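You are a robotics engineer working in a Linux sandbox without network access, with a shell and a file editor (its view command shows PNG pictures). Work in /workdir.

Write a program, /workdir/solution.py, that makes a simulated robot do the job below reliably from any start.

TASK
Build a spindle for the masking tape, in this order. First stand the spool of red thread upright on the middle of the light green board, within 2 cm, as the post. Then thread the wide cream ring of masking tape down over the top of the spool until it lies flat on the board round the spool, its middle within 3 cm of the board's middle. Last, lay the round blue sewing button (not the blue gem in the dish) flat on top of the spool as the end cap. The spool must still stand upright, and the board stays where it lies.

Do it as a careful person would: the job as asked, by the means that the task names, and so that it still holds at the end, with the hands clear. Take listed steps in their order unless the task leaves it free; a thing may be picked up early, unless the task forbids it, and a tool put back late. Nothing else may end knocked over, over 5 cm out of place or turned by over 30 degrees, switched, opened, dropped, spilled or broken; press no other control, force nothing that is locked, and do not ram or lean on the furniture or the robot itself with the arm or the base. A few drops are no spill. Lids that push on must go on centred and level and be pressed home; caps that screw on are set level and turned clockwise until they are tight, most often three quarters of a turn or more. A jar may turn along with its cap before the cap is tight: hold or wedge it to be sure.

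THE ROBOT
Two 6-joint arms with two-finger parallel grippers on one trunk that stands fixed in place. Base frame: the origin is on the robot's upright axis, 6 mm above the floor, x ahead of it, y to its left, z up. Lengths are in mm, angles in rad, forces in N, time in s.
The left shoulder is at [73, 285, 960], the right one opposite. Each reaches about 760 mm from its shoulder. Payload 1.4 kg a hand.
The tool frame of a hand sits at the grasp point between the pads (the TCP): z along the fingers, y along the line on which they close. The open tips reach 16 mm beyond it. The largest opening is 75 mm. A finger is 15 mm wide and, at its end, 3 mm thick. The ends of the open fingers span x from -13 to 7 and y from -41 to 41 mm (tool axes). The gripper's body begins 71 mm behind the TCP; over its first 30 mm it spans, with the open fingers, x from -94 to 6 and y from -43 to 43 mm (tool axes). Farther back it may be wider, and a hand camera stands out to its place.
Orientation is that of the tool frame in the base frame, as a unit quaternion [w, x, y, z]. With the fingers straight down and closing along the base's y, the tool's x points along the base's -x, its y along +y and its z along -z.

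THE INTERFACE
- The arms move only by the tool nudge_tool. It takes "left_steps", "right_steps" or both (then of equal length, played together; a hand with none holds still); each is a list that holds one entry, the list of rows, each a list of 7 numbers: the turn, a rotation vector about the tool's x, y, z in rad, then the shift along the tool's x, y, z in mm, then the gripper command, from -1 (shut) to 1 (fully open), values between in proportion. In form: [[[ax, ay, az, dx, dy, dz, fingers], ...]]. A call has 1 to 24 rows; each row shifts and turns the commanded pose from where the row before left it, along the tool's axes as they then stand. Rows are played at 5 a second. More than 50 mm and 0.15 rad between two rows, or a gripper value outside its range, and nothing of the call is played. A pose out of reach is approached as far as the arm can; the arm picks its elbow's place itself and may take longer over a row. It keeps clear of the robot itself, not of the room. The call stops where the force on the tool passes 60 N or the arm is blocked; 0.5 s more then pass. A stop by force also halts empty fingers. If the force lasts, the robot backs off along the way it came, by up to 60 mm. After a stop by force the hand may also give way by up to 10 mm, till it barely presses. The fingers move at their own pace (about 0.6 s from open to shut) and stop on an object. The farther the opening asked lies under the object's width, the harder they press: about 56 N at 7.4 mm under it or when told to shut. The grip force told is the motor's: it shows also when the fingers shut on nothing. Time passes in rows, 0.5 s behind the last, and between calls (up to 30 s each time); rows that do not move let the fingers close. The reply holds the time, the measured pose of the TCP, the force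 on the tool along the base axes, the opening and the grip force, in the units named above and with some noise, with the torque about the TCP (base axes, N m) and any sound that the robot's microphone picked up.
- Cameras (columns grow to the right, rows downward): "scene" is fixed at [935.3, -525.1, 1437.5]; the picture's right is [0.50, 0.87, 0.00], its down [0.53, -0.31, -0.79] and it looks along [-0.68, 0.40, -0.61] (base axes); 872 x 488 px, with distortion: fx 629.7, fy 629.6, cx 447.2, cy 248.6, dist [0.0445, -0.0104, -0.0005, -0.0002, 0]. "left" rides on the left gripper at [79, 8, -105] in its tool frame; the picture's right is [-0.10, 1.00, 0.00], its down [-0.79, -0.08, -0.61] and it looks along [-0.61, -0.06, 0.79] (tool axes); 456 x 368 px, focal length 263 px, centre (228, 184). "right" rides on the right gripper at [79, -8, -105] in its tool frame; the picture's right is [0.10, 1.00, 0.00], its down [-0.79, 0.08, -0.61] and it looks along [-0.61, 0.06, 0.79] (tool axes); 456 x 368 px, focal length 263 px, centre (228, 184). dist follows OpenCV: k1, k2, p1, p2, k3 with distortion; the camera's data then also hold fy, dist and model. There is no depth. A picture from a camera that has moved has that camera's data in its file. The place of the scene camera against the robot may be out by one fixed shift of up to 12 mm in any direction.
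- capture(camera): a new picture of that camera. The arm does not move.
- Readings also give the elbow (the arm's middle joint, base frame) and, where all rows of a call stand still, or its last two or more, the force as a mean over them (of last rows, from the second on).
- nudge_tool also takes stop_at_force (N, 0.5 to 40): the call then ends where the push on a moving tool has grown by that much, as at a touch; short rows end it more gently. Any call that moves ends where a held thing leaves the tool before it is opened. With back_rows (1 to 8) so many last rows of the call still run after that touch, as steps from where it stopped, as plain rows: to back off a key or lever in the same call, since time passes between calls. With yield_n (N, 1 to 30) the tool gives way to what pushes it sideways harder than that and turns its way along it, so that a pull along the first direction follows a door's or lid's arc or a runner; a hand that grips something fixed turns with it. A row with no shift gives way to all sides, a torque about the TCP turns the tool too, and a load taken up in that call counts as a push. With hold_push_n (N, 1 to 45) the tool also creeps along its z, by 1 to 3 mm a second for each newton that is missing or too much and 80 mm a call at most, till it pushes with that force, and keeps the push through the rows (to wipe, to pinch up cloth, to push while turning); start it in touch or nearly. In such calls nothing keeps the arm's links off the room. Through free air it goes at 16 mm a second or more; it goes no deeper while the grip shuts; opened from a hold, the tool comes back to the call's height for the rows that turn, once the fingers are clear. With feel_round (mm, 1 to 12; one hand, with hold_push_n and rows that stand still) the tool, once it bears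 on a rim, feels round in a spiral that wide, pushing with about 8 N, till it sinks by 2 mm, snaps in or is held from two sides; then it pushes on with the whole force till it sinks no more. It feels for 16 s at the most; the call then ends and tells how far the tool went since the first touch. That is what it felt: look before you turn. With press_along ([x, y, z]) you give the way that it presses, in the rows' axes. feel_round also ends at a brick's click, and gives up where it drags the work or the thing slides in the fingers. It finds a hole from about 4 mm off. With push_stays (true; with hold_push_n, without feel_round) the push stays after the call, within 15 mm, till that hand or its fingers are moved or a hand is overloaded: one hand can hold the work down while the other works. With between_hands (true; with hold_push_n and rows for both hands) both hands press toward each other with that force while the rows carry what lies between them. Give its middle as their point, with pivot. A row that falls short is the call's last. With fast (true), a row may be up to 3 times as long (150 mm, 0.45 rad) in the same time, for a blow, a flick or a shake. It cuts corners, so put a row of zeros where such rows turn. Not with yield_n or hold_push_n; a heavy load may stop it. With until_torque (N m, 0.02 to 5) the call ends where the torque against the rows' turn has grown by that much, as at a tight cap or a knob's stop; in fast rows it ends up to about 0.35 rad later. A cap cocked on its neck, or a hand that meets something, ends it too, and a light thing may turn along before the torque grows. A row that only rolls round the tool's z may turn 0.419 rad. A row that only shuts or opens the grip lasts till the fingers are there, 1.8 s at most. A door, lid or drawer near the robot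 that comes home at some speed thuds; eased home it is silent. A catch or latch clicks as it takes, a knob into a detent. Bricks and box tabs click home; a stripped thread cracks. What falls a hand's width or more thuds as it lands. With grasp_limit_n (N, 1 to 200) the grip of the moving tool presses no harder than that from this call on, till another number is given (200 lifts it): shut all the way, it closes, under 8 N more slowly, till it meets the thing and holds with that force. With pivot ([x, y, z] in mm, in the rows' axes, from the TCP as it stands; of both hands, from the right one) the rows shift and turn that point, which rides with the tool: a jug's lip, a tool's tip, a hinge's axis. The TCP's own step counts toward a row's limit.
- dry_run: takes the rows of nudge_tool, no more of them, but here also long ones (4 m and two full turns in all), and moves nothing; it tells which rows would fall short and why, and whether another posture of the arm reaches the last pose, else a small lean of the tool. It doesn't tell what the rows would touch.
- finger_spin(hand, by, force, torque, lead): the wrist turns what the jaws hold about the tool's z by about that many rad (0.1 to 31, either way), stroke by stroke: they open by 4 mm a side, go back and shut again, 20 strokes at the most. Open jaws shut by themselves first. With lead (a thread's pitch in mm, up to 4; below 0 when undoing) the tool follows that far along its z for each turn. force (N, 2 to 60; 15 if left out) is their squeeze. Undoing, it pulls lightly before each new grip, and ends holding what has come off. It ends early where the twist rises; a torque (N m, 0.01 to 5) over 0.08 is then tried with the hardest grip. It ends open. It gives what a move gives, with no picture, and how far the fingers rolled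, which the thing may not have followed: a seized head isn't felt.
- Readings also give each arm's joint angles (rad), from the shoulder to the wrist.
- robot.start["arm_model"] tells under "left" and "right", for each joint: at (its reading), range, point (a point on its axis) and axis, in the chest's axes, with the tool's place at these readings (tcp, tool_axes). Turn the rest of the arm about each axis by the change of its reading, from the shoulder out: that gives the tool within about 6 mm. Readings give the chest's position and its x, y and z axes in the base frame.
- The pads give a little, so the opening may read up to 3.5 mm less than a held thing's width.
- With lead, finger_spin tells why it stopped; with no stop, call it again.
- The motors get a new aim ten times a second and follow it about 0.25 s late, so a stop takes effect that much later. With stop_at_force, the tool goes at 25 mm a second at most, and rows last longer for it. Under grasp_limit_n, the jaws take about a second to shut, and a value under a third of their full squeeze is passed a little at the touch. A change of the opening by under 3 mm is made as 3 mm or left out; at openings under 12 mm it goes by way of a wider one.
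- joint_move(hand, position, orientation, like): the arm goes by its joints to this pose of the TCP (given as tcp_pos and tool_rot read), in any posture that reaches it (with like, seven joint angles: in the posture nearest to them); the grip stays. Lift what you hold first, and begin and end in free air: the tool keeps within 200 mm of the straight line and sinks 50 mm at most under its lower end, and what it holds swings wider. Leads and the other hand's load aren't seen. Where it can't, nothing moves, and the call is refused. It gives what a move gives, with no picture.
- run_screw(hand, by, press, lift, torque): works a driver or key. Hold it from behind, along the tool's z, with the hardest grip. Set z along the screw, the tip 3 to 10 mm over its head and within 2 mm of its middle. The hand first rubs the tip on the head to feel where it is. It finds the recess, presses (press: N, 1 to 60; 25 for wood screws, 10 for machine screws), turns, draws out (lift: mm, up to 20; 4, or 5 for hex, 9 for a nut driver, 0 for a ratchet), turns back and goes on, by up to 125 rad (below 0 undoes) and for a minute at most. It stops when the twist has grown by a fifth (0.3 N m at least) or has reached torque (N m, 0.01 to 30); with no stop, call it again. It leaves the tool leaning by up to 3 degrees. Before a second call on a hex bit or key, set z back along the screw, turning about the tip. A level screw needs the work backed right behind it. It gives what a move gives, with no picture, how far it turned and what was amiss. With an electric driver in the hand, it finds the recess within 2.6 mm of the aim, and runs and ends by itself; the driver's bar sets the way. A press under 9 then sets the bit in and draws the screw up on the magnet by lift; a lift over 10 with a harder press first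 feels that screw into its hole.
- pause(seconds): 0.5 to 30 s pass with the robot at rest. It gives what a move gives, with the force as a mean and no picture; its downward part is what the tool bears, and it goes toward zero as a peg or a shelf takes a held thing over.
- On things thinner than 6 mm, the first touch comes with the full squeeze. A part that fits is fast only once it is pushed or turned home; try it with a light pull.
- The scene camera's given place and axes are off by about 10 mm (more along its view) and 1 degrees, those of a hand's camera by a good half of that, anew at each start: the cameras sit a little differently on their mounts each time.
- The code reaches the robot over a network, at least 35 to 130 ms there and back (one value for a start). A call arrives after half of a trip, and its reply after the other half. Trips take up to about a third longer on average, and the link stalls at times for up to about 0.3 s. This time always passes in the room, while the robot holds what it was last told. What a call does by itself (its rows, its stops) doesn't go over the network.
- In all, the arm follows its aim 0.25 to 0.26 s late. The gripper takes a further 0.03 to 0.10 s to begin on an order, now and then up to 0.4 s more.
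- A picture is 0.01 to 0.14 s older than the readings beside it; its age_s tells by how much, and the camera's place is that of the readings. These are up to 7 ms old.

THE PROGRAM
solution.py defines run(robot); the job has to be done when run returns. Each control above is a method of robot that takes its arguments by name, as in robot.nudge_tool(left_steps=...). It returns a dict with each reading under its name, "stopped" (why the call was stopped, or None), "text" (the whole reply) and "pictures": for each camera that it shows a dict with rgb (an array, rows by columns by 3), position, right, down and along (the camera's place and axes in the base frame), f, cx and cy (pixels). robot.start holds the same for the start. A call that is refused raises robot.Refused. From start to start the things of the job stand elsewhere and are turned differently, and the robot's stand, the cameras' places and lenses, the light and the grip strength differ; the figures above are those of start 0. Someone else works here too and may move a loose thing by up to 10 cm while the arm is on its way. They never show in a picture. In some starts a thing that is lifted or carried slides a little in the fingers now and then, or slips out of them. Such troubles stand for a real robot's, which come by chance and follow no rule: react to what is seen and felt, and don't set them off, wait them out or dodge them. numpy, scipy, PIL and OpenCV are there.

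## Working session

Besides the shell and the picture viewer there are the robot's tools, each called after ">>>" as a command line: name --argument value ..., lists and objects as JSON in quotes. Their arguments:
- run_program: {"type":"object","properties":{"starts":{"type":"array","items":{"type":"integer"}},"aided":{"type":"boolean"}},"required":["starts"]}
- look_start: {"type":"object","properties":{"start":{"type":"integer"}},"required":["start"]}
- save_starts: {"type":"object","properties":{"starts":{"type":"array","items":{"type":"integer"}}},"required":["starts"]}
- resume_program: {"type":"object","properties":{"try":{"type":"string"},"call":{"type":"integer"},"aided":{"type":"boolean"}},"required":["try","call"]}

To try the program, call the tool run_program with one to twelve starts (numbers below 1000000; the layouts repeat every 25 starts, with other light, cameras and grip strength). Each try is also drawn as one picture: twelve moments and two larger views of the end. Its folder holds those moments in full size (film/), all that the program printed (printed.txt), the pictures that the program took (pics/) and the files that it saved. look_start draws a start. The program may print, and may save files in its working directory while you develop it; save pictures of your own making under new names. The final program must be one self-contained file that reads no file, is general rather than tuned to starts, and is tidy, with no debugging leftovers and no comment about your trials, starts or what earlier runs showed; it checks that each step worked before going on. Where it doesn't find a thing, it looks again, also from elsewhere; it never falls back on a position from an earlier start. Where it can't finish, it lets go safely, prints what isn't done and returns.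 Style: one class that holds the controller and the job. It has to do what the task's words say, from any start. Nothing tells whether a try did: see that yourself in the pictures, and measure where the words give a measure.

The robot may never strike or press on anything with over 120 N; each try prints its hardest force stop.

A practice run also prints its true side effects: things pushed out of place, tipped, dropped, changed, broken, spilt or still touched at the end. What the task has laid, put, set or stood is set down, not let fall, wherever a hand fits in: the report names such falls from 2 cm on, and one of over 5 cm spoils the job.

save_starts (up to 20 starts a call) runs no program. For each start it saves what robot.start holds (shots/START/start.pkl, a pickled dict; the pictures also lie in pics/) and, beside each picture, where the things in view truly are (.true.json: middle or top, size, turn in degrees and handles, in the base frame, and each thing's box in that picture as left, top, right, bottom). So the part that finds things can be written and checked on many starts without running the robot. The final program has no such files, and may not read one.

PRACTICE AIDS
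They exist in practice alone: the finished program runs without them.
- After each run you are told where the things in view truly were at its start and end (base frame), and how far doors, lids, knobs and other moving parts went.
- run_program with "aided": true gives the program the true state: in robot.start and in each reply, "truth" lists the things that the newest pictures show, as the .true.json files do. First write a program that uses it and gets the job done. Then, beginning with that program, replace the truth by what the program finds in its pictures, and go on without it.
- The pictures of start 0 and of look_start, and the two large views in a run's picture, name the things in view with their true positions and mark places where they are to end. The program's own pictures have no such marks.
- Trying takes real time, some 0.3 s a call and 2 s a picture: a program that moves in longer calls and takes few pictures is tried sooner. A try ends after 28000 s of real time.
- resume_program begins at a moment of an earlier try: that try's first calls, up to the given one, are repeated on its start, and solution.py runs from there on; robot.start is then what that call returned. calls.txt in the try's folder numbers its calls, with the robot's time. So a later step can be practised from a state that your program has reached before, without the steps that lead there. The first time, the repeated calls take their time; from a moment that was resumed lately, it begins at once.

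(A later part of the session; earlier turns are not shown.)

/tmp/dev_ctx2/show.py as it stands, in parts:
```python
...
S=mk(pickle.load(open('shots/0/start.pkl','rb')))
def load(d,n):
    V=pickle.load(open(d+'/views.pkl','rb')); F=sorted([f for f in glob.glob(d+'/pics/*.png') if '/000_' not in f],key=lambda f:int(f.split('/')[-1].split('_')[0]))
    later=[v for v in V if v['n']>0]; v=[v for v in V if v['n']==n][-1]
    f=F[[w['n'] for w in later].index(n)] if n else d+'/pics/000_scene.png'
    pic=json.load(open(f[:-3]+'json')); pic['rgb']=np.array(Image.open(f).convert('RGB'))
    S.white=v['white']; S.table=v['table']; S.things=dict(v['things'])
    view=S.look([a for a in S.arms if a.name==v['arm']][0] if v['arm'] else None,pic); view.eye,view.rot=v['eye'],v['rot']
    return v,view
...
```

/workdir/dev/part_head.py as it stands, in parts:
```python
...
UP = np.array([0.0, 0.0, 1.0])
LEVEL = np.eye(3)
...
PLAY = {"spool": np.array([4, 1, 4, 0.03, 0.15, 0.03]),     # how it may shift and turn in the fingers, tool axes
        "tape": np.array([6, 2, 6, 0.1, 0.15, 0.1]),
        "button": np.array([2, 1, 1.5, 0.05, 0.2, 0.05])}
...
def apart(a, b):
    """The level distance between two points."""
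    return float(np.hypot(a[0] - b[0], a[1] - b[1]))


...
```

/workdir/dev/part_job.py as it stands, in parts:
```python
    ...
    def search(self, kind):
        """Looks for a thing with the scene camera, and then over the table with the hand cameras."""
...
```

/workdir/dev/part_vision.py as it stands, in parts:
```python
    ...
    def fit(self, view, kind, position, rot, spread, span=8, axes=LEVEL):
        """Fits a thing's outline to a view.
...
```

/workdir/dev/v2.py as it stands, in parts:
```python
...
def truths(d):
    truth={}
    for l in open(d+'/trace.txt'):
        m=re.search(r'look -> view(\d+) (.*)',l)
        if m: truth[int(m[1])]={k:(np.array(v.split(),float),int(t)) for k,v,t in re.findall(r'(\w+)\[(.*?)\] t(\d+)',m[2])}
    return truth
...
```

View /tmp/m.png

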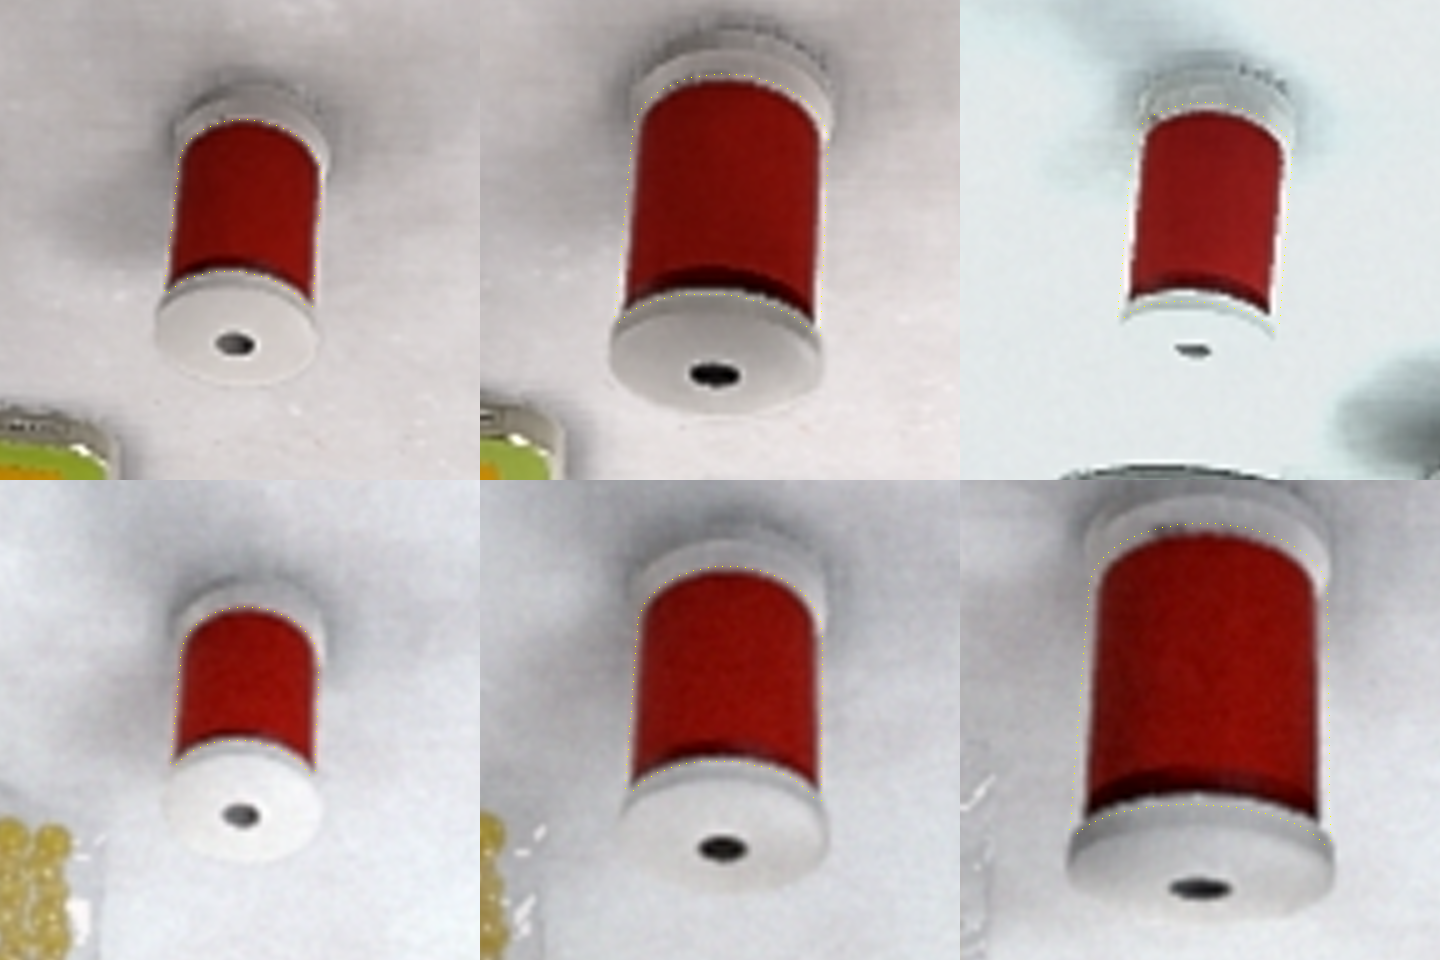

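```bash
cd /workdir; cat > dev/w1.py <<'EOF'
import sys,re,glob,numpy as np
np.set_printoptions(suppress=True,precision=1,linewidth=200)
V=lambda s:np.array(s.split(),float)
for d in sorted(sum([glob.glob('runs/%s_*'%a) for a in sys.argv[1:]],[])):
    T=None; mode=None; out=[]; board=None
    for l in open(d+'/trace.txt'):
        m=re.search(r'look -> view(\d+) (.*)',l)
        if m: T={k:(V(v),int(t)) for k,v,t in re.findall(r'(\w+)\[(.*?)\] t(\d+)',m[2])}; n=m[1]
        m=re.search(r't\d+ (stand_spool|thread_tape|lay_button|inspect|free_hands)\(',l)
        if m:
            if m[1]=='inspect' and mode in('stand_spool','thread_tape','lay_button') and last:
                k=mode.split('_')[1]
                if k=='button': out.append('button#%s true off %s t%d est %s'%(last[0],last[1]['button'][0]-last[1]['spool'][0]-[0,0,43],last[1]['button'][1],held-spool-[0,0,43]))
                else: out.append('%s#%s est-true %s tilt %d/%s'%(k,last[0],held-last[1][k][0],last[1][k][1],tilt))
            mode=m[1]; last=None
        m=re.search(r'check_held.*world <\[(.*?)\] tilt (.*?)>',l)
        if m and T: held=V(m[1]); tilt=m[2]; last=(n,T)
        m=re.search(r'sight\(view\d+, spool.*-> <\[(.*?)\]',l)
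        if m: spool=V(m[1])
    print(d[5:],' | '.join(out))
EOF
python dev/w1.py 010; cut -c1-200 runs/010_start3/trace.txt | grep -v "solve_errors\|fit board" | tail -42
```

```text
010_start10 spool#29 est-true [ 3.8 -0.2  2.2] tilt 1/1.5 | tape#61 est-true [4.9 0.  2.7] tilt 2/2.1 | button#114 true off [-1.   0.   0.8] t1 est [-0.6  0.7  1.8]
010_start11 spool#28 est-true [-0.9  4.5 -0.5] tilt 0/1.8 | tape#100 est-true [-2.2  1.2  1.1] tilt 1/1.2 | button#147 true off [ 1.  -2.   4.8] t1 est [ 0.9 -0.7  4.5]
010_start12 
010_start13 spool#34 est-true [-0.6  1.8 -1.6] tilt 1/2.6 | tape#61 est-true [-2.6  1.6 -0.1] tilt 2/2.7 | button#115 true off [ 0.  -2.   1.8] t0 est [ 0.  -1.1  2.3]
010_start2 spool#30 est-true [-4.5  1.9  0.9] tilt 1/1.6 | tape#63 est-true [-3.2  1.6  1.3] tilt 1/0.8 | button#138 true off [ 1.  -2.   0.8] t1 est [-0.1 -0.6  1.7]
010_start3 spool#29 est-true [-3.2  0.3  4.9] tilt 1/2.9 | tape#108 est-true [-2.   2.7  2.7] tilt 2/1.8
010_start4 
010_start5 spool#29 est-true [-1.8  3.3 -2.6] tilt 1/2.4 | tape#56 est-true [-3.6  1.7 -0.6] tilt 1/0.9 | button#132 true off [ 4.  -5.   0.8] t0 est [ 1.1 -1.7  3.2]
010_start6 spool#31 est-true [-0.1  6.5  1.2] tilt 2/7.9 | tape#115 est-true [-0.9  1.6 -1.5] tilt 1/1.5 | button#145 true off [-2.   1.   3.8] t1 est [-0.7  0.4  0.7]
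010_start7 spool#28 est-true [-2.3 -1.1  1.6] tilt 1/1.2 | spool#56 est-true [-1.8 -2.9  1.5] tilt 0/0.1 | tape#90 est-true [-1.6  0.6  0.8] tilt 0/0.6 | button#152 true off [-1.   1.   5.8] t2 est [-0.2 -0.3  2.7]
010_start8 spool#29 est-true [-4.7  1.3 -2.8] tilt 0/1.1 | tape#61 est-true [-4.9  0.2 -2.3] tilt 5/4.8 | button#172 true off [ 0.  -1.   6.8] t0 est [1.5 0.4 3.4]
010_start9 
    #91 sight(view91, tape, [554.6 -295.6 801.7], within=140) -> <[554.4 -294.8 801.5] tilt 0.0 s0.88/0.61> 
    #92 grip(right, 35.00) -> 18.30 
    #93 move(right, [548.3 -249.2 851.8], R(p37.5)) -> None calls 1 err [-5.0 -0.4 -6.5]
      #94 look -> view94 spool[603.1 28.0 807.6] t0 tape[556.1 -296.0 823.6] t2 button[527.1 294.0 803.4] t0
      #94 fit tape -> <[549.2 -295.3 823.5] tilt 2.8 s0.96/0.72> 
    #94 check_held(right) -> view94 tool [12.1 -46.0 18.2] world <[549.2 -295.3 823.5] tilt 2.8> w 18.3
  #94 t132 thread_tape(right)
    #95 travel(right, [622.4 -29.1 855.3], R(p38.4), clearance=16, pace=18) -> None calls 1 err [-6.0 -1.1 -7.9]
      #96 look -> view96 spool[603.1 28.0 807.6] t0 tape[641.1 -73.0 823.6] t2 button[527.1 294.0 803.4] t0
      #96 fit tape -> <[637.1 -70.8 824.8] tilt 2.0 s0.94/0.74> 
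    #96 check_held(right) -> view96 tool [12.1 -45.9 18.2] world <[637.1 -70.8 824.8] tilt 2.0> w 18.1
    #96 sight(view96, spool, [592.1 33.0 807.1], within=12) -> <[604.6 34.3 808.2] tilt 0.0 s0.79/0.79> 
      #98 settle(right, [622.4 -29.2 886.3], R(p38.4), 4) -> None calls 1 err [-1.150 -0.747 -0.591]
    #98 move(right, [622.4 -29.2 886.3], R(p38.4), tolerance=4) -> None calls 2 err [-1.150 -0.747 -0.591]
      #100 settle(right, [574.0 74.7 887.4], R(p38.4), 5) -> None calls 1 err [-0.109 -0.212 -0.843]
    #100 move(right, [574.0 74.7 887.4], R(p38.4), tolerance=5, pace=14) -> None calls 2 err [-0.109 -0.212 -0.843]
      #107 settle(right, [574.0 74.7 840.4], R(p38.4), 4) -> None calls 6 err [-2.780 -2.638 1.948]
    #107 move(right, [574.0 74.7 840.4], R(p38.4), tolerance=4) -> None calls 7 err [-2.780 -2.638 1.948]
      #108 look -> view108 spool[603.1 28.0 807.6] t0 tape[601.1 33.0 817.6] t2 button[527.1 294.0 803.4] t0
      #108 fit tape -> <[599.1 35.7 820.3] tilt 1.8 s0.76/0.54> 
    #108 check_held(right) -> view108 tool [12.3 -45.9 18.1] world <[599.1 35.7 820.3] tilt 1.8> w 18.1
    #115 settle(right, [574.2 74.8 840.5], R(p38.4), tolerance=3) -> None calls 7 err [0.658 0.221 -0.092]
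      #116 move(right, [574.9 75.0 829.5], R(p38.1), pace=4) -> None calls 1 err [0.1 0.6 3.9]
    #121 lower(right, 830.46) -> None calls 6 at [578.6 78.1 834.2] F [8.0, 6.4, 2.4]
      #124 move(right, [555.4 60.8 876.5], R(p39.6)) -> None calls 1 err [1.884 -0.727 -1.920]
  #124 t170 inspect(right, (spool, tape))
    #125 move(right, [552.6 56.5 893.1], R(p39.3), pace=15) -> None calls 1 err [-1.8 -0.2 -4.8]
    #126 travel(right, [534.0 6.6 914.0], R(p31.7), pace=40) -> None calls 1 err [-0.288 0.044 -1.775]
    #127 look -> view127 spool[603.1 28.0 807.6] t0 tape[608.1 40.0 807.6] t0 button[527.1 294.0 803.4] t0
    #127 board_stays(view127) -> True 
      #127 fit spool -> <[610.2 32.0 807.0] tilt 0.0 s0.50/0.50> 
    #127 sight(view127, spool, [592.1 33.0 807.1]) -> <[608.7 30.3 807.3] tilt 0.0 s0.70/0.70> 
    #127 sight(view127, tape, [608.7 30.3 807.3]) -> <[607.6 38.6 811.0] tilt 0.0 s0.80/0.79> 
#127 t173 free_hands()
#127 t173 transfer(spool)
  #127 plan(spool, [608.7 30.3 807.3], [592.1 33.0 807.1]) -> None 
  #127 plan(spool, [493.0 -40.7 807.1], [592.1 33.0 807.1]) -> None 
  #127 plan(spool, [569.3 -88.4 807.1], [592.1 33.0 807.1]) -> None 
  #127 plan(spool, [614.9 154.3 807.1], [592.1 33.0 807.1]) -> None 
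  #127 plan(spool, [691.2 106.6 807.1], [592.1 33.0 807.1]) -> None 
  XX #127 transfer RuntimeError('the spool is out of reach')
#128 travel(right, [312.2 -293.1 992.5], R(p2.9), pace=40) -> None calls 1 err [0.574 0.850 1.751]
```

```bash
cd /workdir; cut -c1-200 runs/010_start3/trace.txt | grep -v "solve_errors\|fit board" | sed -n '/stand_spool/,/#60/p' | head -70
```

```text
  #24 t35 stand_spool(right)
    #25 travel(right, [590.9 32.9 864.1], R(p36.0), clearance=16, pace=18) -> None calls 1 err [-1.836 0.982 -1.307]
      #26 look -> view26 spool[593.1 31.0 827.6] t1 tape[561.1 -296.0 803.6] t0 button[527.1 294.0 803.4] t0
      #26 fit spool -> <[589.2 33.2 832.9] tilt 1.7 s0.97/0.68> 
    #26 check_held(right) -> view26 tool [17.7 -0.6 24.1] world <[589.2 33.2 832.9] tilt 1.7> w 26.2
    #26 board_stays(view26) -> True 
      #28 settle(right, [591.9 33.5 847.0], R(p36.0), 4) -> None calls 1 err [-0.8 -0.2 -3.4]
    #28 move(right, [591.9 33.5 847.0], R(p36.0), tolerance=4) -> None calls 2 err [-0.8 -0.2 -3.4]
      #29 look -> view29 spool[594.1 32.0 808.6] t1 tape[561.1 -296.0 803.6] t0 button[527.1 294.0 803.4] t0
      #29 fit spool -> <[590.9 32.3 813.5] tilt 2.9 s0.99/0.62> 
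    #29 check_held(right) -> view29 tool [18.0 -0.7 24.2] world <[590.9 32.3 813.5] tilt 2.9> w 26.2
    #30 settle(right, [592.0 33.7 847.2], R(p36.0), tolerance=3) -> None calls 1 err [0.453 -0.276 -1.363]
      #31 move(right, [592.5 33.4 836.2], R(p35.7), pace=4) -> None calls 1 err [3.0 1.8 4.7]
    #36 lower(right, 837.24) -> None calls 6 at [602.6 39.8 840.5] F [3.1, 4.0, 4.8]
      #39 move(right, [572.2 20.6 873.0], R(p36.3)) -> None calls 1 err [-1.5 -1.0 -3.1]
  #39 t55 inspect(right, (spool))
    #40 move(right, [564.9 16.0 893.1], R(p35.8), pace=15) -> None calls 1 err [0.092 0.075 0.104]
    #41 travel(right, [534.0 6.6 914.0], R(p31.7), pace=40) -> None calls 1 err [0.786 -0.529 0.164]
    #42 look -> view42 spool[606.1 39.0 807.6] t0 tape[561.1 -296.0 803.6] t0 button[527.1 294.0 803.4] t0
    #42 board_stays(view42) -> True 
    #42 sight(view42, spool, [592.1 33.0 807.1]) -> <[608.5 43.5 807.3] tilt 0.0 s0.95/0.95> 
#42 t57 free_hands()
#42 t57 transfer(spool)
  #42 plan(spool, [608.5 43.5 807.3], [592.1 33.0 807.1]) -> (left, 0.63, 1.00) 
  #42 t57 calibrate(left)
    #44 travel(right, [312.2 -293.1 992.5], R(p2.9), pace=40) -> None calls 1 err [-0.722 0.308 2.583]
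    #45 travel(left, [447.4 96.5 1001.0], R(p23.7), pace=40) -> None calls 1 err [-0.4 -3.2 1.1]
    #46 look -> view46 spool[606.1 39.0 807.6] t0 tape[561.1 -296.0 803.6] t0 button[527.1 294.0 803.4] t0
    #47 travel(left, [494.9 21.5 959.4], R(p20.0), pace=40) -> None calls 1 err [0.365 1.787 -0.077]
    #48 look -> view48 spool[606.1 39.0 807.6] t0 tape[561.1 -296.0 803.6] t0 button[527.1 294.0 803.4] t0
    #49 travel(left, [487.4 155.8 958.0], R(p32.3), pace=40) -> None calls 1 err [-0.052 -0.064 -0.431]
    #50 look -> view50 spool[606.1 39.0 807.6] t0 tape[561.1 -296.0 803.6] t0 button[527.1 294.0 803.4] t0
    #51 travel(left, [468.5 86.0 914.6], R(p38.9), pace=40) -> None calls 1 err [-0.098 0.296 2.144]
    #52 look -> view52 spool[606.1 39.0 807.6] t0 tape[561.1 -296.0 803.6] t0 button[527.1 294.0 803.4] t0
    #53 travel(left, [540.8 49.7 917.3], R(p18.0), pace=40) -> None calls 1 err [-1.5 1.4 -3.7]
    #54 look -> view54 spool[606.1 39.0 807.6] t0 tape[561.1 -296.0 803.6] t0 button[527.1 294.0 803.4] t0
#54 t77 free_hands()
#54 t77 transfer(spool)
  #54 plan(spool, [608.5 43.5 807.3], [592.1 33.0 807.1]) -> (left, 0.56, 1.00) 
  #54 t77 pick(left, spool, 0.56, 1.00)
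    #56 travel(left, [548.0 71.8 941.1], R(p32.0), clearance=10, pace=30) -> None calls 1 err [0.337 1.538 -1.833]
    #57 look -> view57 spool[606.1 39.0 807.6] t0 tape[561.1 -296.0 803.6] t0 button[527.1 294.0 803.4] t0
    #57 sight(view57, spool, [608.5 43.5 807.3], within=140) -> <[611.9 38.7 807.3] tilt 0.0 s0.92/0.92> 
    #58 travel(left, [585.1 51.4 881.8], R(p32.0), clearance=10, pace=12) -> None calls 1 err [-1.878 2.056 -1.619]
    #59 look -> view59 spool[606.1 39.0 807.6] t0 tape[561.1 -296.0 803.6] t0 button[527.1 294.0 803.4] t0
    #59 sight(view59, spool, [611.9 38.7 807.3], within=140) -> <[609.7 36.8 807.8] tilt 0.0 s0.94/0.94> 
      #60 settle(left, [592.5 45.0 871.3], R(p32.0), 4) -> None calls 0 err [0.166 -0.650 0.214]
  #65 t93 stand_spool(left)
    #66 travel(left, [594.6 31.9 865.0], R(p32.0), clearance=16, pace=18) -> None calls 1 err [-1.8 -0.6 -4.1]
      #67 look -> view67 spool[590.1 35.0 825.6] t1 tape[561.1 -296.0 803.6] t0 button[527.1 294.0 803.4] t0
      #67 fit spool -> <[588.6 33.4 830.2] tilt 3.4 s1.00/0.75> 
    #67 check_held(left) -> view67 tool [20.0 -0.1 23.8] world <[588.6 33.4 830.2] tilt 3.4> w 25.8
    #67 board_stays(view67) -> True 
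      #69 settle(left, [596.0 31.1 847.9], R(p32.0), 4) -> None calls 1 err [0.416 0.807 2.982]
    #69 move(left, [596.0 31.1 847.9], R(p32.0), tolerance=4) -> None calls 2 err [0.416 0.807 2.982]
      #70 look -> view70 spool[593.1 33.0 816.6] t0 tape[561.1 -296.0 803.6] t0 button[527.1 294.0 803.4] t0
      #70 fit spool -> <[592.2 33.9 820.4] tilt 2.2 s1.00/0.75> 
    #70 check_held(left) -> view70 tool [20.2 -0.1 23.2] world <[592.2 33.9 820.4] tilt 2.2> w 25.8
    #71 settle(left, [596.5 30.9 847.5], R(p32.0), tolerance=3) -> None calls 1 err [-0.529 1.295 1.080]
      #72 move(left, [596.0 32.2 836.5], R(p32.1), pace=4) -> None calls 1 err [0.6 -1.6 5.3]
    #77 lower(left, 837.54) -> None calls 6 at [604.8 27.4 841.4] F [2.1, -1.0, 7.4]
      !! 79 None ["left hand out of reach, approached as far as the arm can: row 1 (row 1: the arm can't take that pose from this posture; short by 0.0 mm and 0.07 rad)", "left joints allow a turn abo
      XX #79 let_go InterruptedError('the left arm was stopped: out of reach')
#79 t107 free_hands()
  #81 move(left, [587.9 35.0 913.1], R(p35.3), pace=15) -> None calls 1 err [-10.8 6.4 -28.5]
#81 t110 transfer(tape)
  #81 plan(tape, [552.6 -289.3 803.6], [592.1 33.0 807.1]) -> (right, 0.66, -1.00) 
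  #82 move(left, [569.8 45.0 913.1], R(p34.6), pace=15) -> None calls 1 err [10.1 -5.2 16.6]
  #83 travel(left, [322.2 304.4 993.8], R(p2.9), pace=40) -> None calls 1 err [-13.6 3.7 -24.2]
  #83 t117 pick(right, tape, 0.66, -1.00)
```

```bash
cd /workdir; cut -c1-200 runs/010_start7/trace.txt | grep -v "solve_errors\|fit board" | sed -n '/stand_spool/,/transfer(tape/p' | head -70
```

```text
  #24 t37 stand_spool(right)
    #25 travel(right, [574.5 -31.6 840.4], R(p28.0), clearance=16, pace=18) -> None calls 1 err [-0.6 1.2 3.8]
      #26 look -> view26 spool[572.1 -33.2 809.9] t1 tape[518.1 -273.2 775.9] t0 button[588.1 241.8 776.7] t0
      #26 fit spool -> <[570.7 -32.6 811.2] tilt 2.6 s0.90/0.70> 
    #26 check_held(right) -> view26 tool [18.9 -0.4 27.4] world <[570.7 -32.6 811.2] tilt 2.6> w 26.0
    #26 board_stays(view26) -> True 
      #27 settle(right, [575.3 -31.1 823.4], R(p28.0), 4) -> None calls 0 err [0.828 0.528 1.899]
    #27 move(right, [575.3 -31.1 823.4], R(p28.0), tolerance=4) -> None calls 1 err [0.828 0.528 1.899]
      #28 look -> view28 spool[574.1 -32.2 791.9] t1 tape[518.1 -273.2 775.9] t0 button[588.1 241.8 776.7] t0
      #28 fit spool -> <[571.8 -33.3 793.5] tilt 1.2 s0.93/0.84> 
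    #28 check_held(right) -> view28 tool [19.4 -0.4 25.7] world <[571.8 -33.3 793.5] tilt 1.2> w 26.0
    #29 settle(right, [576.4 -30.4 822.2], R(p28.0), tolerance=3) -> None calls 1 err [0.023 0.022 1.462]
      #30 move(right, [576.4 -30.4 811.2], R(p27.9), pace=4) -> None calls 1 err [0.516 1.561 2.678]
    #34 lower(right, 812.21) -> None calls 5 at [582.7 -26.7 813.3] F [3.8, 3.2, 5.6]
      #37 move(right, [560.0 -39.9 855.5], R(p29.1)) -> None calls 1 err [-1.523 1.510 -1.293]
  #37 t56 inspect(right, (spool))
    #38 move(right, [555.8 -39.8 866.4], R(p29.0), pace=15) -> None calls 1 err [0.471 -1.000 -0.067]
    #39 travel(right, [523.2 -48.8 895.3], R(p23.7), pace=40) -> None calls 1 err [0.946 1.093 2.938]
    #40 look -> view40 spool[580.1 -26.2 779.9] t0 tape[518.1 -273.2 775.9] t0 button[588.1 241.8 776.7] t0
    #40 board_stays(view40) -> True 
    #40 sight(view40, spool, [572.1 -33.2 780.4]) -> <[582.1 -23.4 780.4] tilt 0.0 s0.86/0.86> 
#40 t58 free_hands()
#40 t58 transfer(spool)
  #40 plan(spool, [582.1 -23.4 780.4], [572.1 -33.2 780.4]) -> (right, 0.49, 1.00) 
  #40 t58 pick(right, spool, 0.49, 1.00)
    #42 travel(right, [529.8 -51.1 918.6], R(p28.0), clearance=10, pace=30) -> None calls 1 err [-0.568 0.852 0.562]
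    #43 look -> view43 spool[580.1 -26.2 779.9] t0 tape[518.1 -273.2 775.9] t0 button[588.1 241.8 776.7] t0
    #43 sight(view43, spool, [582.1 -23.4 780.4], within=140) -> <[581.2 -27.6 780.3] tilt 0.0 s0.89/0.89> 
    #44 travel(right, [557.9 -39.7 856.8], R(p28.0), clearance=10, pace=12) -> None calls 1 err [0.248 1.156 1.821]
    #45 look -> view45 spool[580.1 -26.2 779.9] t0 tape[518.1 -273.2 775.9] t0 button[588.1 241.8 776.7] t0
    #45 sight(view45, spool, [581.2 -27.6 780.3], within=140) -> <[581.0 -27.8 780.4] tilt 0.0 s0.90/0.90> 
      #46 settle(right, [566.0 -35.7 845.2], R(p28.0), 4) -> None calls 0 err [0.171 2.062 0.634]
    #46 move(right, [566.0 -35.7 845.2], R(p28.0), tolerance=4) -> None calls 1 err [0.171 2.062 0.634]
      #47 settle(right, [578.5 -29.1 812.7], R(p28.0), 2.50) -> None calls 0 err [-1.197 0.882 -0.187]
    #47 move(right, [578.5 -29.1 812.7], R(p28.0), tolerance=2.50) -> None calls 1 err [-1.197 0.882 -0.187]
    #48 look -> view48 spool[580.1 -26.2 779.9] t0 tape[518.1 -273.2 775.9] t0 button[588.1 241.8 776.7] t0
    #48 sight(view48, spool, [581.0 -27.8 780.4], within=140) -> <[579.8 -27.4 781.0] tilt 0.0 s0.92/0.92> 
    #49 grip(right, 22.00) -> 25.60 
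    #50 move(right, [577.3 -28.3 842.5], R(p28.0)) -> None calls 1 err [-1.334 -0.353 -1.074]
      #51 look -> view51 spool[577.1 -29.2 811.9] t1 tape[518.1 -273.2 775.9] t0 button[588.1 241.8 776.7] t0
      #51 fit spool -> <[576.3 -28.2 814.9] tilt 1.2 s1.00/0.62> 
    #51 check_held(right) -> view51 tool [12.1 0.3 23.7] world <[576.3 -28.2 814.9] tilt 1.2> w 25.6
  #51 t74 stand_spool(right)
    #52 travel(right, [571.8 -33.6 832.9], R(p28.0), clearance=16, pace=18) -> None calls 1 err [-0.508 0.942 -2.270]
      #53 look -> view53 spool[572.1 -32.2 801.9] t0 tape[518.1 -273.2 775.9] t0 button[588.1 241.8 776.7] t0
      #53 fit spool -> <[570.5 -32.9 805.0] tilt 0.4 s0.99/0.66> 
    #53 check_held(right) -> view53 tool [12.8 0.1 22.3] world <[570.5 -32.9 805.0] tilt 0.4> w 25.6
    #53 board_stays(view53) -> True 
      #55 settle(right, [572.8 -32.9 816.0], R(p28.0), 4) -> None calls 1 err [1.365 0.167 1.973]
    #55 move(right, [572.8 -32.9 816.0], R(p28.0), tolerance=4) -> None calls 2 err [1.365 0.167 1.973]
      #56 look -> view56 spool[575.1 -30.2 790.9] t0 tape[518.1 -273.2 775.9] t0 button[588.1 241.8 776.7] t0
      #56 fit spool -> <[573.3 -33.1 792.4] tilt 0.1 s1.00/0.66> 
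    #56 check_held(right) -> view56 tool [13.0 0.1 22.1] world <[573.3 -33.1 792.4] tilt 0.1> w 25.6
    #56 settle(right, [573.2 -32.8 816.0], R(p28.0), tolerance=3) -> None calls 0 err [1.063 0.040 2.056]
      #57 move(right, [574.2 -32.7 805.0], R(p28.4), pace=4) -> None calls 1 err [1.410 1.653 2.410]
    #59 lower(right, 805.97) -> None calls 3 at [578.6 -30.4 807.2] F [3.6, 2.7, 4.6]
      #62 move(right, [557.8 -41.3 853.3], R(p29.4)) -> None calls 1 err [-0.812 -0.635 -1.403]
  #62 t87 inspect(right, (spool))
    #63 move(right, [553.9 -43.5 866.4], R(p29.0), pace=15) -> None calls 1 err [-3.1 -1.7 -3.4]
    #64 travel(right, [523.2 -48.8 895.3], R(p23.7), pace=40) -> None calls 1 err [2.1 1.1 4.3]
    #65 look -> view65 spool[579.1 -29.2 779.9] t0 tape[518.1 -273.2 775.9] t0 button[588.1 241.8 776.7] t0
    #65 board_stays(view65) -> True 
    #65 sight(view65, spool, [572.1 -33.2 780.4]) -> <[579.8 -26.5 780.4] tilt 0.0 s0.89/0.89> 
#65 t89 free_hands()
#65 t89 transfer(tape)
```

```bash
cd /workdir; cat > solution.py <<'EOF'
def run(robot):
    keep=lambda r:[l for l in r['text'].split('\n') if not l.startswith(('right','chest','truth'))]
    print(keep(robot.start)); print(list(robot.start))
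    for row in ([0,0,0,0,0,0,-1],[0,0,0,0,0,-5,-1],[0,0,0,0,0,3,-1],[0,0,0,5,0,0,-1],[0,0,0,-5,0,0,-1],[0,0,0,0,0,10,-1]):
        print(row,robot.dry_run(left_steps=[[row]])['text'])
    print(keep(robot.nudge_tool(left_steps=[[[0,0,0,0,0,0,.467]]*2])))
    print(keep(robot.nudge_tool(left_steps=[[[0,0,0,0,0,0,.467]]*2])))
    print(keep(robot.nudge_tool(left_steps=[[[0,0,0,0,0,-10,.467]]*5])))
EOF
```

```text
(no output)
```

>>> resume_program --try "010_start3" --call 78 --aided true

```text
start 3: the program ran to its end; ended at 111 s after 9 calls; force stops 0; side effects: none; picture: runs/011_start3/film.png
truly, at the start (base frame, mm): thread spool middle [669.0, -220.0, 804.0], turned 30.0 degrees; small green backdrop board middle [582.0, 36.0, 784.0], turned -121.0 degrees; masking tape middle [551.0, -293.0, 795.0], turned 41.0 degrees; button middle [517.0, 297.0, 784.0], turned 70.0 degrees
truly, at the end (base frame, mm): thread spool middle [593.0, 31.0, 808.0], turned 54.0 degrees; small green backdrop board middle [582.0, 36.0, 784.0], turned -121.0 degrees; masking tape middle [551.0, -293.0, 795.0], turned 41.0 degrees; button middle [517.0, 297.0, 784.0], turned 70.0 degrees; spoon middle [778.0, -2.0, 791.0], turned -86.0 degrees; soaking bowl middle [856.0, 162.0, 812.0], turned -94.0 degrees; bead bowl middle [913.0, -12.0, 810.0], turned -94.0 degrees; water bead pouch middle [855.0, -208.0, 788.0]; kitchen scale tare button middle [907.0, 264.0, 801.0], slid to -0.0 (shut 0.0, open 2.0)
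truly, parts that move: rubber roll turns from 0 (shut) to 360 (open) degrees: 0 at the start, 0 to 0 on the way, 0 at the end; kitchen scale tare button slides from 0 (shut) to 2 (open) mm: -0 at the start, -0 to -0 on the way, -0 at the end
t: 105.9', 'left_tcp_pos: [593.1, 25.7, 822.9]', 'left_tool_rot: [0.303, 0.202, 0.928, -0.08]', 'left_force: [-0.3, -0.4, 3.6]', 'left_moment: [0.11, 0.09, -0.03]', 'left_grip_width: 25.8', 'left_finger_force: 17.5', 'left_joint angles: [0.471, 1.025, 0.0, 1.005, 0.473, 1.569, 0.042]', 'left_elbow: [278.9, 188.1, 1097.0]', "left joints allow a turn about the tool's z of: [2.094, -1.92]"]
['stopped', 'text', 't', 'left_tcp_pos', 'left_tool_rot', 'left_force', 'left_moment', 'left_grip_width', 'left_finger_force', 'left_joint angles', 'left_elbow', 'right_tcp_pos', 'right_tool_rot', 'right_force', 'right_moment', 'right_grip_width', 'right_finger_force', 'right_joint angles', 'right_elbow', "left joints allow a turn about the tool's z of", 'chest position', 'chest axes', 'truth', 'pictures', 'arm_model']
[0, 0, 0, 0, 0, 0, -1] every row is in reach
[0, 0, 0, 0, 0, -5, -1] every row is in reach
[0, 0, 0, 0, 0, 3, -1] every row is in reach
[0, 0, 0, 5, 0, 0, -1] every row is in reach
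[0, 0, 0, -5, 0, 0, -1] every row is in reach
[0, 0, 0, 0, 0, 10, -1] every row is in reach
['t: 108.0', 'left_tcp_pos: [594.8, 25.4, 824.8]', 'left_tool_rot: [0.307, 0.202, 0.926, -0.081]', 'left_force: [2.7, -0.5, 0.3]', 'left_mean force: [2.78, -1.36, -0.11]', 'left_moment: [-0.02, -0.02, 0.01]', 'left_grip_width: 54.8', 'left_finger_force: 0.1', 'left_joint angles: [0.471, 1.023, 0.0, 1.005, 0.468, 1.571, 0.042]', 'left_elbow: [279.2, 189.2, 1098.1]', "left hand out of reach, approached as far as the arm can: row 1 (row 1: the arm can't take that pose from this posture; short by 0.0 mm and 0.07 rad)", "left joints allow a turn about the tool's z of: [2.094, -1.92]"]
['t: 109.0', 'left_tcp_pos: [594.8, 25.4, 824.8]', 'left_tool_rot: [0.307, 0.202, 0.926, -0.081]', 'left_force: [2.6, -0.8, 0.6]', 'left_mean force: [2.23, -1.08, 0.32]', 'left_moment: [-0.03, -0.02, 0.0]', 'left_grip_width: 54.8', 'left_finger_force: 0.1', 'left_joint angles: [0.471, 1.023, 0.0, 1.005, 0.468, 1.571, 0.042]', 'left_elbow: [279.2, 189.2, 1098.1]', "left joints allow a turn about the tool's z of: [2.094, -1.92]"]
['t: 110.7', 'left_tcp_pos: [557.2, 44.7, 833.6]', 'left_tool_rot: [0.302, 0.202, 0.928, -0.079]', 'left_force: [9.7, -4.8, -1.7]', 'left_moment: [-0.01, 0.01, -0.01]', 'left_grip_width: 54.8', 'left_finger_force: 0.0', 'left_joint angles: [0.471, 0.829, 0.0, 1.326, 0.353, 1.571, 0.042]', 'left_elbow: [251.1, 203.0, 1138.1]', "left joints allow a turn about the tool's z of: [2.094, -1.92]"]
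```

```bash
cd /workdir; cat > solution.py <<'EOF'
def run(robot):
    keep=lambda r:[l for l in r['text'].split('\n') if not l.startswith(('right','chest','truth','left_elb','left joints','left_grip','left_fing'))]
    r=robot.nudge_tool(left_steps=[[[0,0,0,0,0,0,.467]]*2]); print(keep(r))
    r=robot.pause(seconds=2); print(keep(r))
    r=robot.joint_move(hand='left',position=r['left_tcp_pos'],orientation=r['left_tool_rot'],like=r['left_joint angles']); print(keep(r))
    r=robot.pause(seconds=2); print(keep(r))
    for d in (-10,-10,10,-10):
        print(keep(robot.nudge_tool(left_steps=[[[0,0,0,0,0,d,.467]]*5])))
EOF
```

```text
(no output)
```

>>> resume_program --try "010_start3" --call 78

```text
start 3: the program ran to its end; ended at 120 s after 8 calls; force stops 0; side effects: none; picture: runs/012_start3/film.png
truly, at the start (base frame, mm): thread spool middle [669.0, -220.0, 804.0], turned 30.0 degrees; small green backdrop board middle [582.0, 36.0, 784.0], turned -121.0 degrees; masking tape middle [551.0, -293.0, 795.0], turned 41.0 degrees; button middle [517.0, 297.0, 784.0], turned 70.0 degrees
truly, at the end (base frame, mm): thread spool middle [593.0, 31.0, 808.0], turned 54.0 degrees; small green backdrop board middle [582.0, 36.0, 784.0], turned -121.0 degrees; masking tape middle [551.0, -293.0, 795.0], turned 41.0 degrees; button middle [517.0, 297.0, 784.0], turned 70.0 degrees; spoon middle [778.0, -2.0, 791.0], turned -86.0 degrees; soaking bowl middle [856.0, 162.0, 812.0], turned -94.0 degrees; bead bowl middle [913.0, -12.0, 810.0], turned -94.0 degrees; water bead pouch middle [855.0, -208.0, 788.0]; kitchen scale tare button middle [907.0, 264.0, 801.0], slid to -0.0 (shut 0.0, open 2.0)
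truly, parts that move: kitchen scale tare button slides from 0 (shut) to 2 (open) mm: -0 at the start, -0 to -0 on the way, -0 at the end
['t: 107.3', 'left_tcp_pos: [594.8, 25.4, 824.8]', 'left_tool_rot: [0.307, 0.202, 0.926, -0.081]', 'left_force: [2.7, -0.5, 0.3]', 'left_mean force: [2.81, -1.37, -0.11]', 'left_moment: [-0.02, -0.02, 0.01]', 'left_joint angles: [0.471, 1.023, 0.0, 1.005, 0.468, 1.571, 0.042]', "left hand out of reach, approached as far as the arm can: row 1 (row 1: the arm can't take that pose from this posture; short by 0.0 mm and 0.07 rad)"]
['t: 109.9', 'left_tcp_pos: [594.8, 25.4, 824.8]', 'left_tool_rot: [0.307, 0.202, 0.926, -0.081]', 'left_force: [2.6, -0.8, 0.6]', 'left_mean force: [2.19, -1.03, 0.29]', 'left_moment: [-0.03, -0.02, 0.0]', 'left_joint angles: [0.471, 1.023, 0.0, 1.005, 0.468, 1.571, 0.042]']
['t: 110.8', 'left_tcp_pos: [595.0, 25.9, 824.2]', 'left_tool_rot: [0.307, 0.202, 0.926, -0.081]', 'left_force: [-3.9, 1.4, 0.0]', 'left_moment: [-0.04, -0.04, 0.0]', 'left_joint angles: [0.471, 1.023, 0.0, 1.009, 0.463, 1.571, 0.042]']
['t: 113.4', 'left_tcp_pos: [594.9, 25.7, 824.3]', 'left_tool_rot: [0.307, 0.202, 0.926, -0.081]', 'left_force: [-2.2, 0.4, -0.1]', 'left_mean force: [-1.99, 0.91, -0.3]', 'left_moment: [-0.01, 0.02, 0.01]', 'left_joint angles: [0.471, 1.023, 0.0, 1.009, 0.463, 1.571, 0.042]']
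['t: 115.0', 'left_tcp_pos: [567.4, 39.5, 856.5]', 'left_tool_rot: [0.3, 0.202, 0.929, -0.078]', 'left_force: [10.0, -4.7, -1.5]', 'left_moment: [0.04, -0.03, 0.01]', 'left_joint angles: [0.471, 0.852, 0.0, 1.19, 0.469, 1.571, 0.042]']
['t: 116.6', 'left_tcp_pos: [543.9, 52.0, 899.2]', 'left_tool_rot: [0.306, 0.202, 0.927, -0.08]', 'left_force: [3.2, -1.5, -0.4]', 'left_moment: [-0.04, -0.07, 0.01]', 'left_joint angles: [0.469, 0.682, 0.0, 1.316, 0.497, 1.571, 0.042]']
['t: 118.2', 'left_tcp_pos: [565.1, 40.8, 867.6]', 'left_tool_rot: [0.305, 0.202, 0.927, -0.08]', 'left_force: [-4.7, 2.8, 0.0]', 'left_moment: [0.05, 0.05, -0.04]', 'left_joint angles: [0.471, 0.819, 0.0, 1.208, 0.475, 1.571, 0.042]']
['t: 119.9', 'left_tcp_pos: [542.9, 52.2, 898.5]', 'left_tool_rot: [0.306, 0.202, 0.927, -0.08]', 'left_force: [6.8, -4.1, -0.5]', 'left_moment: [-0.02, 0.0, -0.03]', 'left_joint angles: [0.471, 0.681, 0.0, 1.321, 0.497, 1.571, 0.042]']
```

```bash
cd /workdir; cat runs/012_start3/printed.txt
```

```text
['t: 107.3', 'left_tcp_pos: [594.8, 25.4, 824.8]', 'left_tool_rot: [0.307, 0.202, 0.926, -0.081]', 'left_force: [2.7, -0.5, 0.3]', 'left_mean force: [2.81, -1.37, -0.11]', 'left_moment: [-0.02, -0.02, 0.01]', 'left_joint angles: [0.471, 1.023, 0.0, 1.005, 0.468, 1.571, 0.042]', "left hand out of reach, approached as far as the arm can: row 1 (row 1: the arm can't take that pose from this posture; short by 0.0 mm and 0.07 rad)"]
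['t: 109.9', 'left_tcp_pos: [594.8, 25.4, 824.8]', 'left_tool_rot: [0.307, 0.202, 0.926, -0.081]', 'left_force: [2.6, -0.8, 0.6]', 'left_mean force: [2.19, -1.03, 0.29]', 'left_moment: [-0.03, -0.02, 0.0]', 'left_joint angles: [0.471, 1.023, 0.0, 1.005, 0.468, 1.571, 0.042]']
['t: 110.8', 'left_tcp_pos: [595.0, 25.9, 824.2]', 'left_tool_rot: [0.307, 0.202, 0.926, -0.081]', 'left_force: [-3.9, 1.4, 0.0]', 'left_moment: [-0.04, -0.04, 0.0]', 'left_joint angles: [0.471, 1.023, 0.0, 1.009, 0.463, 1.571, 0.042]']
['t: 113.4', 'left_tcp_pos: [594.9, 25.7, 824.3]', 'left_tool_rot: [0.307, 0.202, 0.926, -0.081]', 'left_force: [-2.2, 0.4, -0.1]', 'left_mean force: [-1.99, 0.91, -0.3]', 'left_moment: [-0.01, 0.02, 0.01]', 'left_joint angles: [0.471, 1.023, 0.0, 1.009, 0.463, 1.571, 0.042]']
['t: 115.0', 'left_tcp_pos: [567.4, 39.5, 856.5]', 'left_tool_rot: [0.3, 0.202, 0.929, -0.078]', 'left_force: [10.0, -4.7, -1.5]', 'left_moment: [0.04, -0.03, 0.01]', 'left_joint angles: [0.471, 0.852, 0.0, 1.19, 0.469, 1.571, 0.042]']
['t: 116.6', 'left_tcp_pos: [543.9, 52.0, 899.2]', 'left_tool_rot: [0.306, 0.202, 0.927, -0.08]', 'left_force: [3.2, -1.5, -0.4]', 'left_moment: [-0.04, -0.07, 0.01]', 'left_joint angles: [0.469, 0.682, 0.0, 1.316, 0.497, 1.571, 0.042]']
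['t: 118.2', 'left_tcp_pos: [565.1, 40.8, 867.6]', 'left_tool_rot: [0.305, 0.202, 0.927, -0.08]', 'left_force: [-4.7, 2.8, 0.0]', 'left_moment: [0.05, 0.05, -0.04]', 'left_joint angles: [0.471, 0.819, 0.0, 1.208, 0.475, 1.571, 0.042]']
['t: 119.9', 'left_tcp_pos: [542.9, 52.2, 898.5]', 'left_tool_rot: [0.306, 0.202, 0.927, -0.08]', 'left_force: [6.8, -4.1, -0.5]', 'left_moment: [-0.02, 0.0, -0.03]', 'left_joint angles: [0.471, 0.681, 0.0, 1.321, 0.497, 1.571, 0.042]']
```

```bash
cd /workdir; cat > dev/v5.py <<'EOF'
__name__="x"; exec(open("/workdir/dev/v2.py").read())
rows=[]
for d in sorted(sum([glob.glob('runs/%s_*'%a) for a in sys.argv[1:]],[])):
    T=truths(d); V=[v for v in pickle.load(open(d+'/views.pkl','rb')) if v['held'] and v['held'].kind=='button']
    first=None; prev=-9
    for v in V:
        n=v['n']
        if first is None or not np.allclose(first.origin,v['held'].origin): first=v['held']
        t=T[n]
        if apart(t['button'][0],t['spool'][0])>15 or t['button'][1]>8: continue
        _,view=load(d,n); p,R=v['tool']; true=t['button'][0]-t['spool'][0]-[0,0,43-.5]
        u=t['spool'][0]-view.eye; u[2]=0; u/=np.linalg.norm(u)
        fl=np.r_[v['things']['spool'].position[:2],v['table']+4]
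        ring=S.fit(view,'tape',v['things']['tape'].position,LEVEL,np.array([30,30,4,0,0,0]))
        B=[S.fit(view,'button',p+R@h.position,R@h.rot,PLAY['button']*k,16,R).position for h,k in((v['held'],1),(first,1),(first,[.5,1,.5,1,1,1]))]
        P=[S.fit(view,'spool',np.r_[fl[:2],z],LEVEL,np.array([30,30,zs,0,0,0])).position for z,zs in((fl[2],.7),(fl[2],2),(fl[2],10),(ring.position[2],.5),(ring.position[2],1.5))]
        rows.append([[(b-s-[0,0,43]-true)@np.c_[u,UP] for s in P] for b in B])
        print(d[5:],n,'ring dz %.1f s%.2f'%(ring.position[2]-fl[2],ring.score),np.round(np.array(rows[-1])[:,:,0].ravel(),1))
r=np.array(rows); print('along mean\n',r[...,0].mean(0),'\nsd\n',r[...,0].std(0),'\nz mean\n',r[...,1].mean(0),'\nsd\n',r[...,1].std(0))
EOF
python dev/v5.py 008 010
```

```text
008_start0 96 ring dz 0.1 s0.89 [1.  1.2 1.8 1.1 1.2 0.8 1.  1.5 0.8 0.9 0.8 1.  1.5 0.9 1. ]
008_start0 99 ring dz 1.3 s0.94 [ 0.1  0.6  2.2  0.6  0.9 -0.1  0.5  2.1  0.5  0.8 -0.1  0.5  2.1  0.5  0.8]
008_start0 101 ring dz 1.2 s0.84 [0.8 1.2 2.4 1.4 1.6 0.6 1.  2.2 1.2 1.4 0.6 1.  2.2 1.1 1.3]
008_start1 107 ring dz 0.3 s0.83 [-0.6 -0.1  0.8 -0.5 -0.2 -1.5 -1.  -0.1 -1.4 -1.1 -1.6 -1.1 -0.2 -1.4 -1.1]
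008_start1 109 ring dz 0.8 s0.87 [-0.6  0.   1.2 -0.1  0.2 -1.7 -1.   0.1 -1.2 -0.8 -1.7 -1.1  0.1 -1.2 -0.9]
008_start1 115 ring dz 1.1 s0.90 [-0.1  0.7  1.7  0.6  1.  -1.  -0.2  0.8 -0.3  0.1 -0.9 -0.1  0.9 -0.1  0.2]
008_start3 107 ring dz 1.9 s0.53 [ 0.4  1.3  3.2  2.1  2.4 -1.5 -0.7  1.2  0.2  0.4 -1.8 -0.9  1.  -0.1  0.2]
008_start3 110 ring dz 4.0 s0.44 [-0.3  1.1  3.8  3.7  3.8 -3.2 -1.8  0.9  0.7  0.8 -3.4 -2.   0.6  0.5  0.6]
008_start4 101 ring dz 1.0 s0.97 [ 0.2  0.4  1.   0.7  0.8 -0.3 -0.1  0.4  0.1  0.2 -0.4 -0.2  0.4  0.1  0.2]
008_start4 105 ring dz 0.9 s0.98 [-0.1  0.2  1.2  0.3  0.4 -0.5 -0.2  0.8 -0.1 -0.  -0.5 -0.3  0.7 -0.2 -0. ]
008_start4 109 ring dz 1.0 s0.97 [ 0.4  0.7  1.4  0.8  0.9 -0.   0.3  1.   0.4  0.5  0.   0.3  1.   0.4  0.6]
010_start10 105 ring dz 0.7 s0.73 [-0.8 -0.5  0.4 -0.4 -0.3 -1.1 -0.9  0.  -0.8 -0.7 -1.2 -1.  -0.1 -0.9 -0.8]
010_start10 112 ring dz 1.2 s0.74 [-0.6 -0.1  1.4  0.   0.2 -1.1 -0.6  0.9 -0.4 -0.2 -1.3 -0.8  0.7 -0.6 -0.5]
010_start10 114 ring dz 4.7 s0.46 [-0.1  0.5  2.7  2.7  2.7 -0.8 -0.2  2.   2.   2.  -0.9 -0.4  1.9  1.9  1.9]
010_start11 139 ring dz -1.3 s0.88 [-0.5 -0.6 -0.9 -1.1 -1.1 -0.7 -0.7 -1.1 -1.3 -1.3 -0.8 -0.8 -1.1 -1.4 -1.4]
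010_start11 143 ring dz 0.7 s0.90 [-1.2 -0.8  0.5 -0.9 -0.7 -1.5 -1.1  0.2 -1.1 -0.9 -1.5 -1.1  0.1 -1.2 -1. ]
010_start11 147 ring dz -0.2 s0.88 [-0.9 -0.7  0.  -1.1 -0.9 -1.2 -1.  -0.3 -1.3 -1.2 -1.3 -1.1 -0.3 -1.4 -1.3]
010_start13 108 ring dz 1.5 s0.80 [ 0.1  0.3  1.2  0.7  0.8 -0.2  0.   0.9  0.5  0.5 -0.5 -0.2  0.6  0.2  0.3]
010_start13 113 ring dz 1.9 s0.81 [-0.2  0.2  1.3  0.7  0.8 -0.7 -0.4  0.7  0.2  0.3 -0.8 -0.4  0.7  0.1  0.2]
010_start13 115 ring dz 2.3 s0.71 [-0.5 -0.1  1.2  0.6  0.7 -1.1 -0.6  0.6  0.   0.1 -1.2 -0.8  0.5 -0.1  0. ]
010_start2 131 ring dz 2.4 s0.54 [-1.2 -0.9  0.2  0.3  0.2 -1.7 -1.3 -0.3 -0.2 -0.2 -1.9 -1.6 -0.6 -0.5 -0.5]
010_start2 134 ring dz 3.1 s0.51 [-2.2 -1.8 -0.3 -0.1 -0.1 -2.9 -2.5 -1.  -0.8 -0.8 -3.2 -2.8 -1.2 -1.  -1. ]
010_start2 138 ring dz 3.2 s0.52 [-1.7 -1.2  0.3  0.5  0.5 -2.6 -2.1 -0.6 -0.4 -0.4 -2.8 -2.3 -0.8 -0.6 -0.6]
010_start5 126 ring dz 4.2 s0.90 [-6.1 -5.1 -1.9 -3.4 -3.1 -6.1 -5.1 -1.9 -3.4 -3.1 -6.5 -5.5 -2.4 -3.9 -3.6]
010_start5 130 ring dz 2.3 s0.91 [-5.2 -4.3 -1.6 -3.6 -3.2 -5.8 -4.9 -2.3 -4.2 -3.8 -6.  -5.1 -2.5 -4.4 -4. ]
010_start5 132 ring dz 1.7 s0.91 [-4.3 -3.4 -0.8 -3.1 -2.7 -5.2 -4.3 -1.7 -4.  -3.6 -5.3 -4.4 -1.8 -4.1 -3.7]
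010_start6 140 ring dz -2.4 s0.90 [ 2.   2.6  3.7 -0.4  0.6  2.2  2.8  3.8 -0.2  0.7  2.3  2.9  4.  -0.   0.9]
010_start6 142 ring dz -2.9 s0.84 [ 2.   2.8  3.3 -1.1  0.2  2.3  3.1  3.6 -0.8  0.5  2.5  3.3  3.7 -0.7  0.7]
010_start6 145 ring dz -1.7 s0.82 [ 1.5  2.7  3.9 -0.6  1.   1.9  3.1  4.3 -0.2  1.4  2.   3.1  4.4 -0.2  1.5]
010_start7 146 ring dz -4.4 s0.85 [ 2.4  2.1  1.6 -1.8 -1.1  2.1  1.8  1.4 -2.1 -1.3  1.8  1.5  1.  -2.5 -1.7]
010_start7 149 ring dz -2.8 s0.77 [ 2.3  2.4  2.6 -0.9  0.1  1.6  1.7  1.9 -1.5 -0.6  1.3  1.4  1.6 -1.9 -0.9]
010_start7 152 ring dz -2.3 s0.76 [ 1.4  1.6  1.9 -1.4 -0.4  0.5  0.7  1.  -2.4 -1.3  0.   0.3  0.5 -2.8 -1.8]
010_start8 164 ring dz -3.8 s0.93 [ 1.7  1.6  1.1 -1.3 -0.9  1.2  1.   0.5 -1.9 -1.4  0.8  0.7  0.2 -2.2 -1.8]
010_start8 169 ring dz -1.8 s0.89 [-0.2 -0.2 -0.1 -1.9 -1.5 -1.1 -1.  -0.9 -2.8 -2.4 -1.4 -1.4 -1.2 -3.1 -2.7]
010_start8 172 ring dz -3.4 s0.91 [ 2.   1.7  1.1 -1.1 -0.7  0.8  0.6 -0.  -2.3 -1.9  0.4  0.1 -0.5 -2.7 -2.3]
along mean
 [[-0.26  0.17  1.23 -0.23  0.12]
 [-0.85 -0.41  0.65 -0.82 -0.47]
 [-0.99 -0.55  0.51 -0.96 -0.61]] 
sd
 [[1.91 1.77 1.43 1.53 1.44]
 [2.03 1.88 1.47 1.4  1.35]
 [2.08 1.94 1.56 1.48 1.44]] 
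z mean
 [[-0.98 -1.59 -3.22 -1.4  -1.8 ]
 [-0.44 -1.05 -2.68 -0.86 -1.26]
 [-0.32 -0.93 -2.56 -0.74 -1.14]] 
sd
 [[2.05 1.79 1.16 1.14 1.1 ]
 [2.19 1.93 1.3  1.03 1.06]
 [2.23 1.98 1.36 1.07 1.11]]
```

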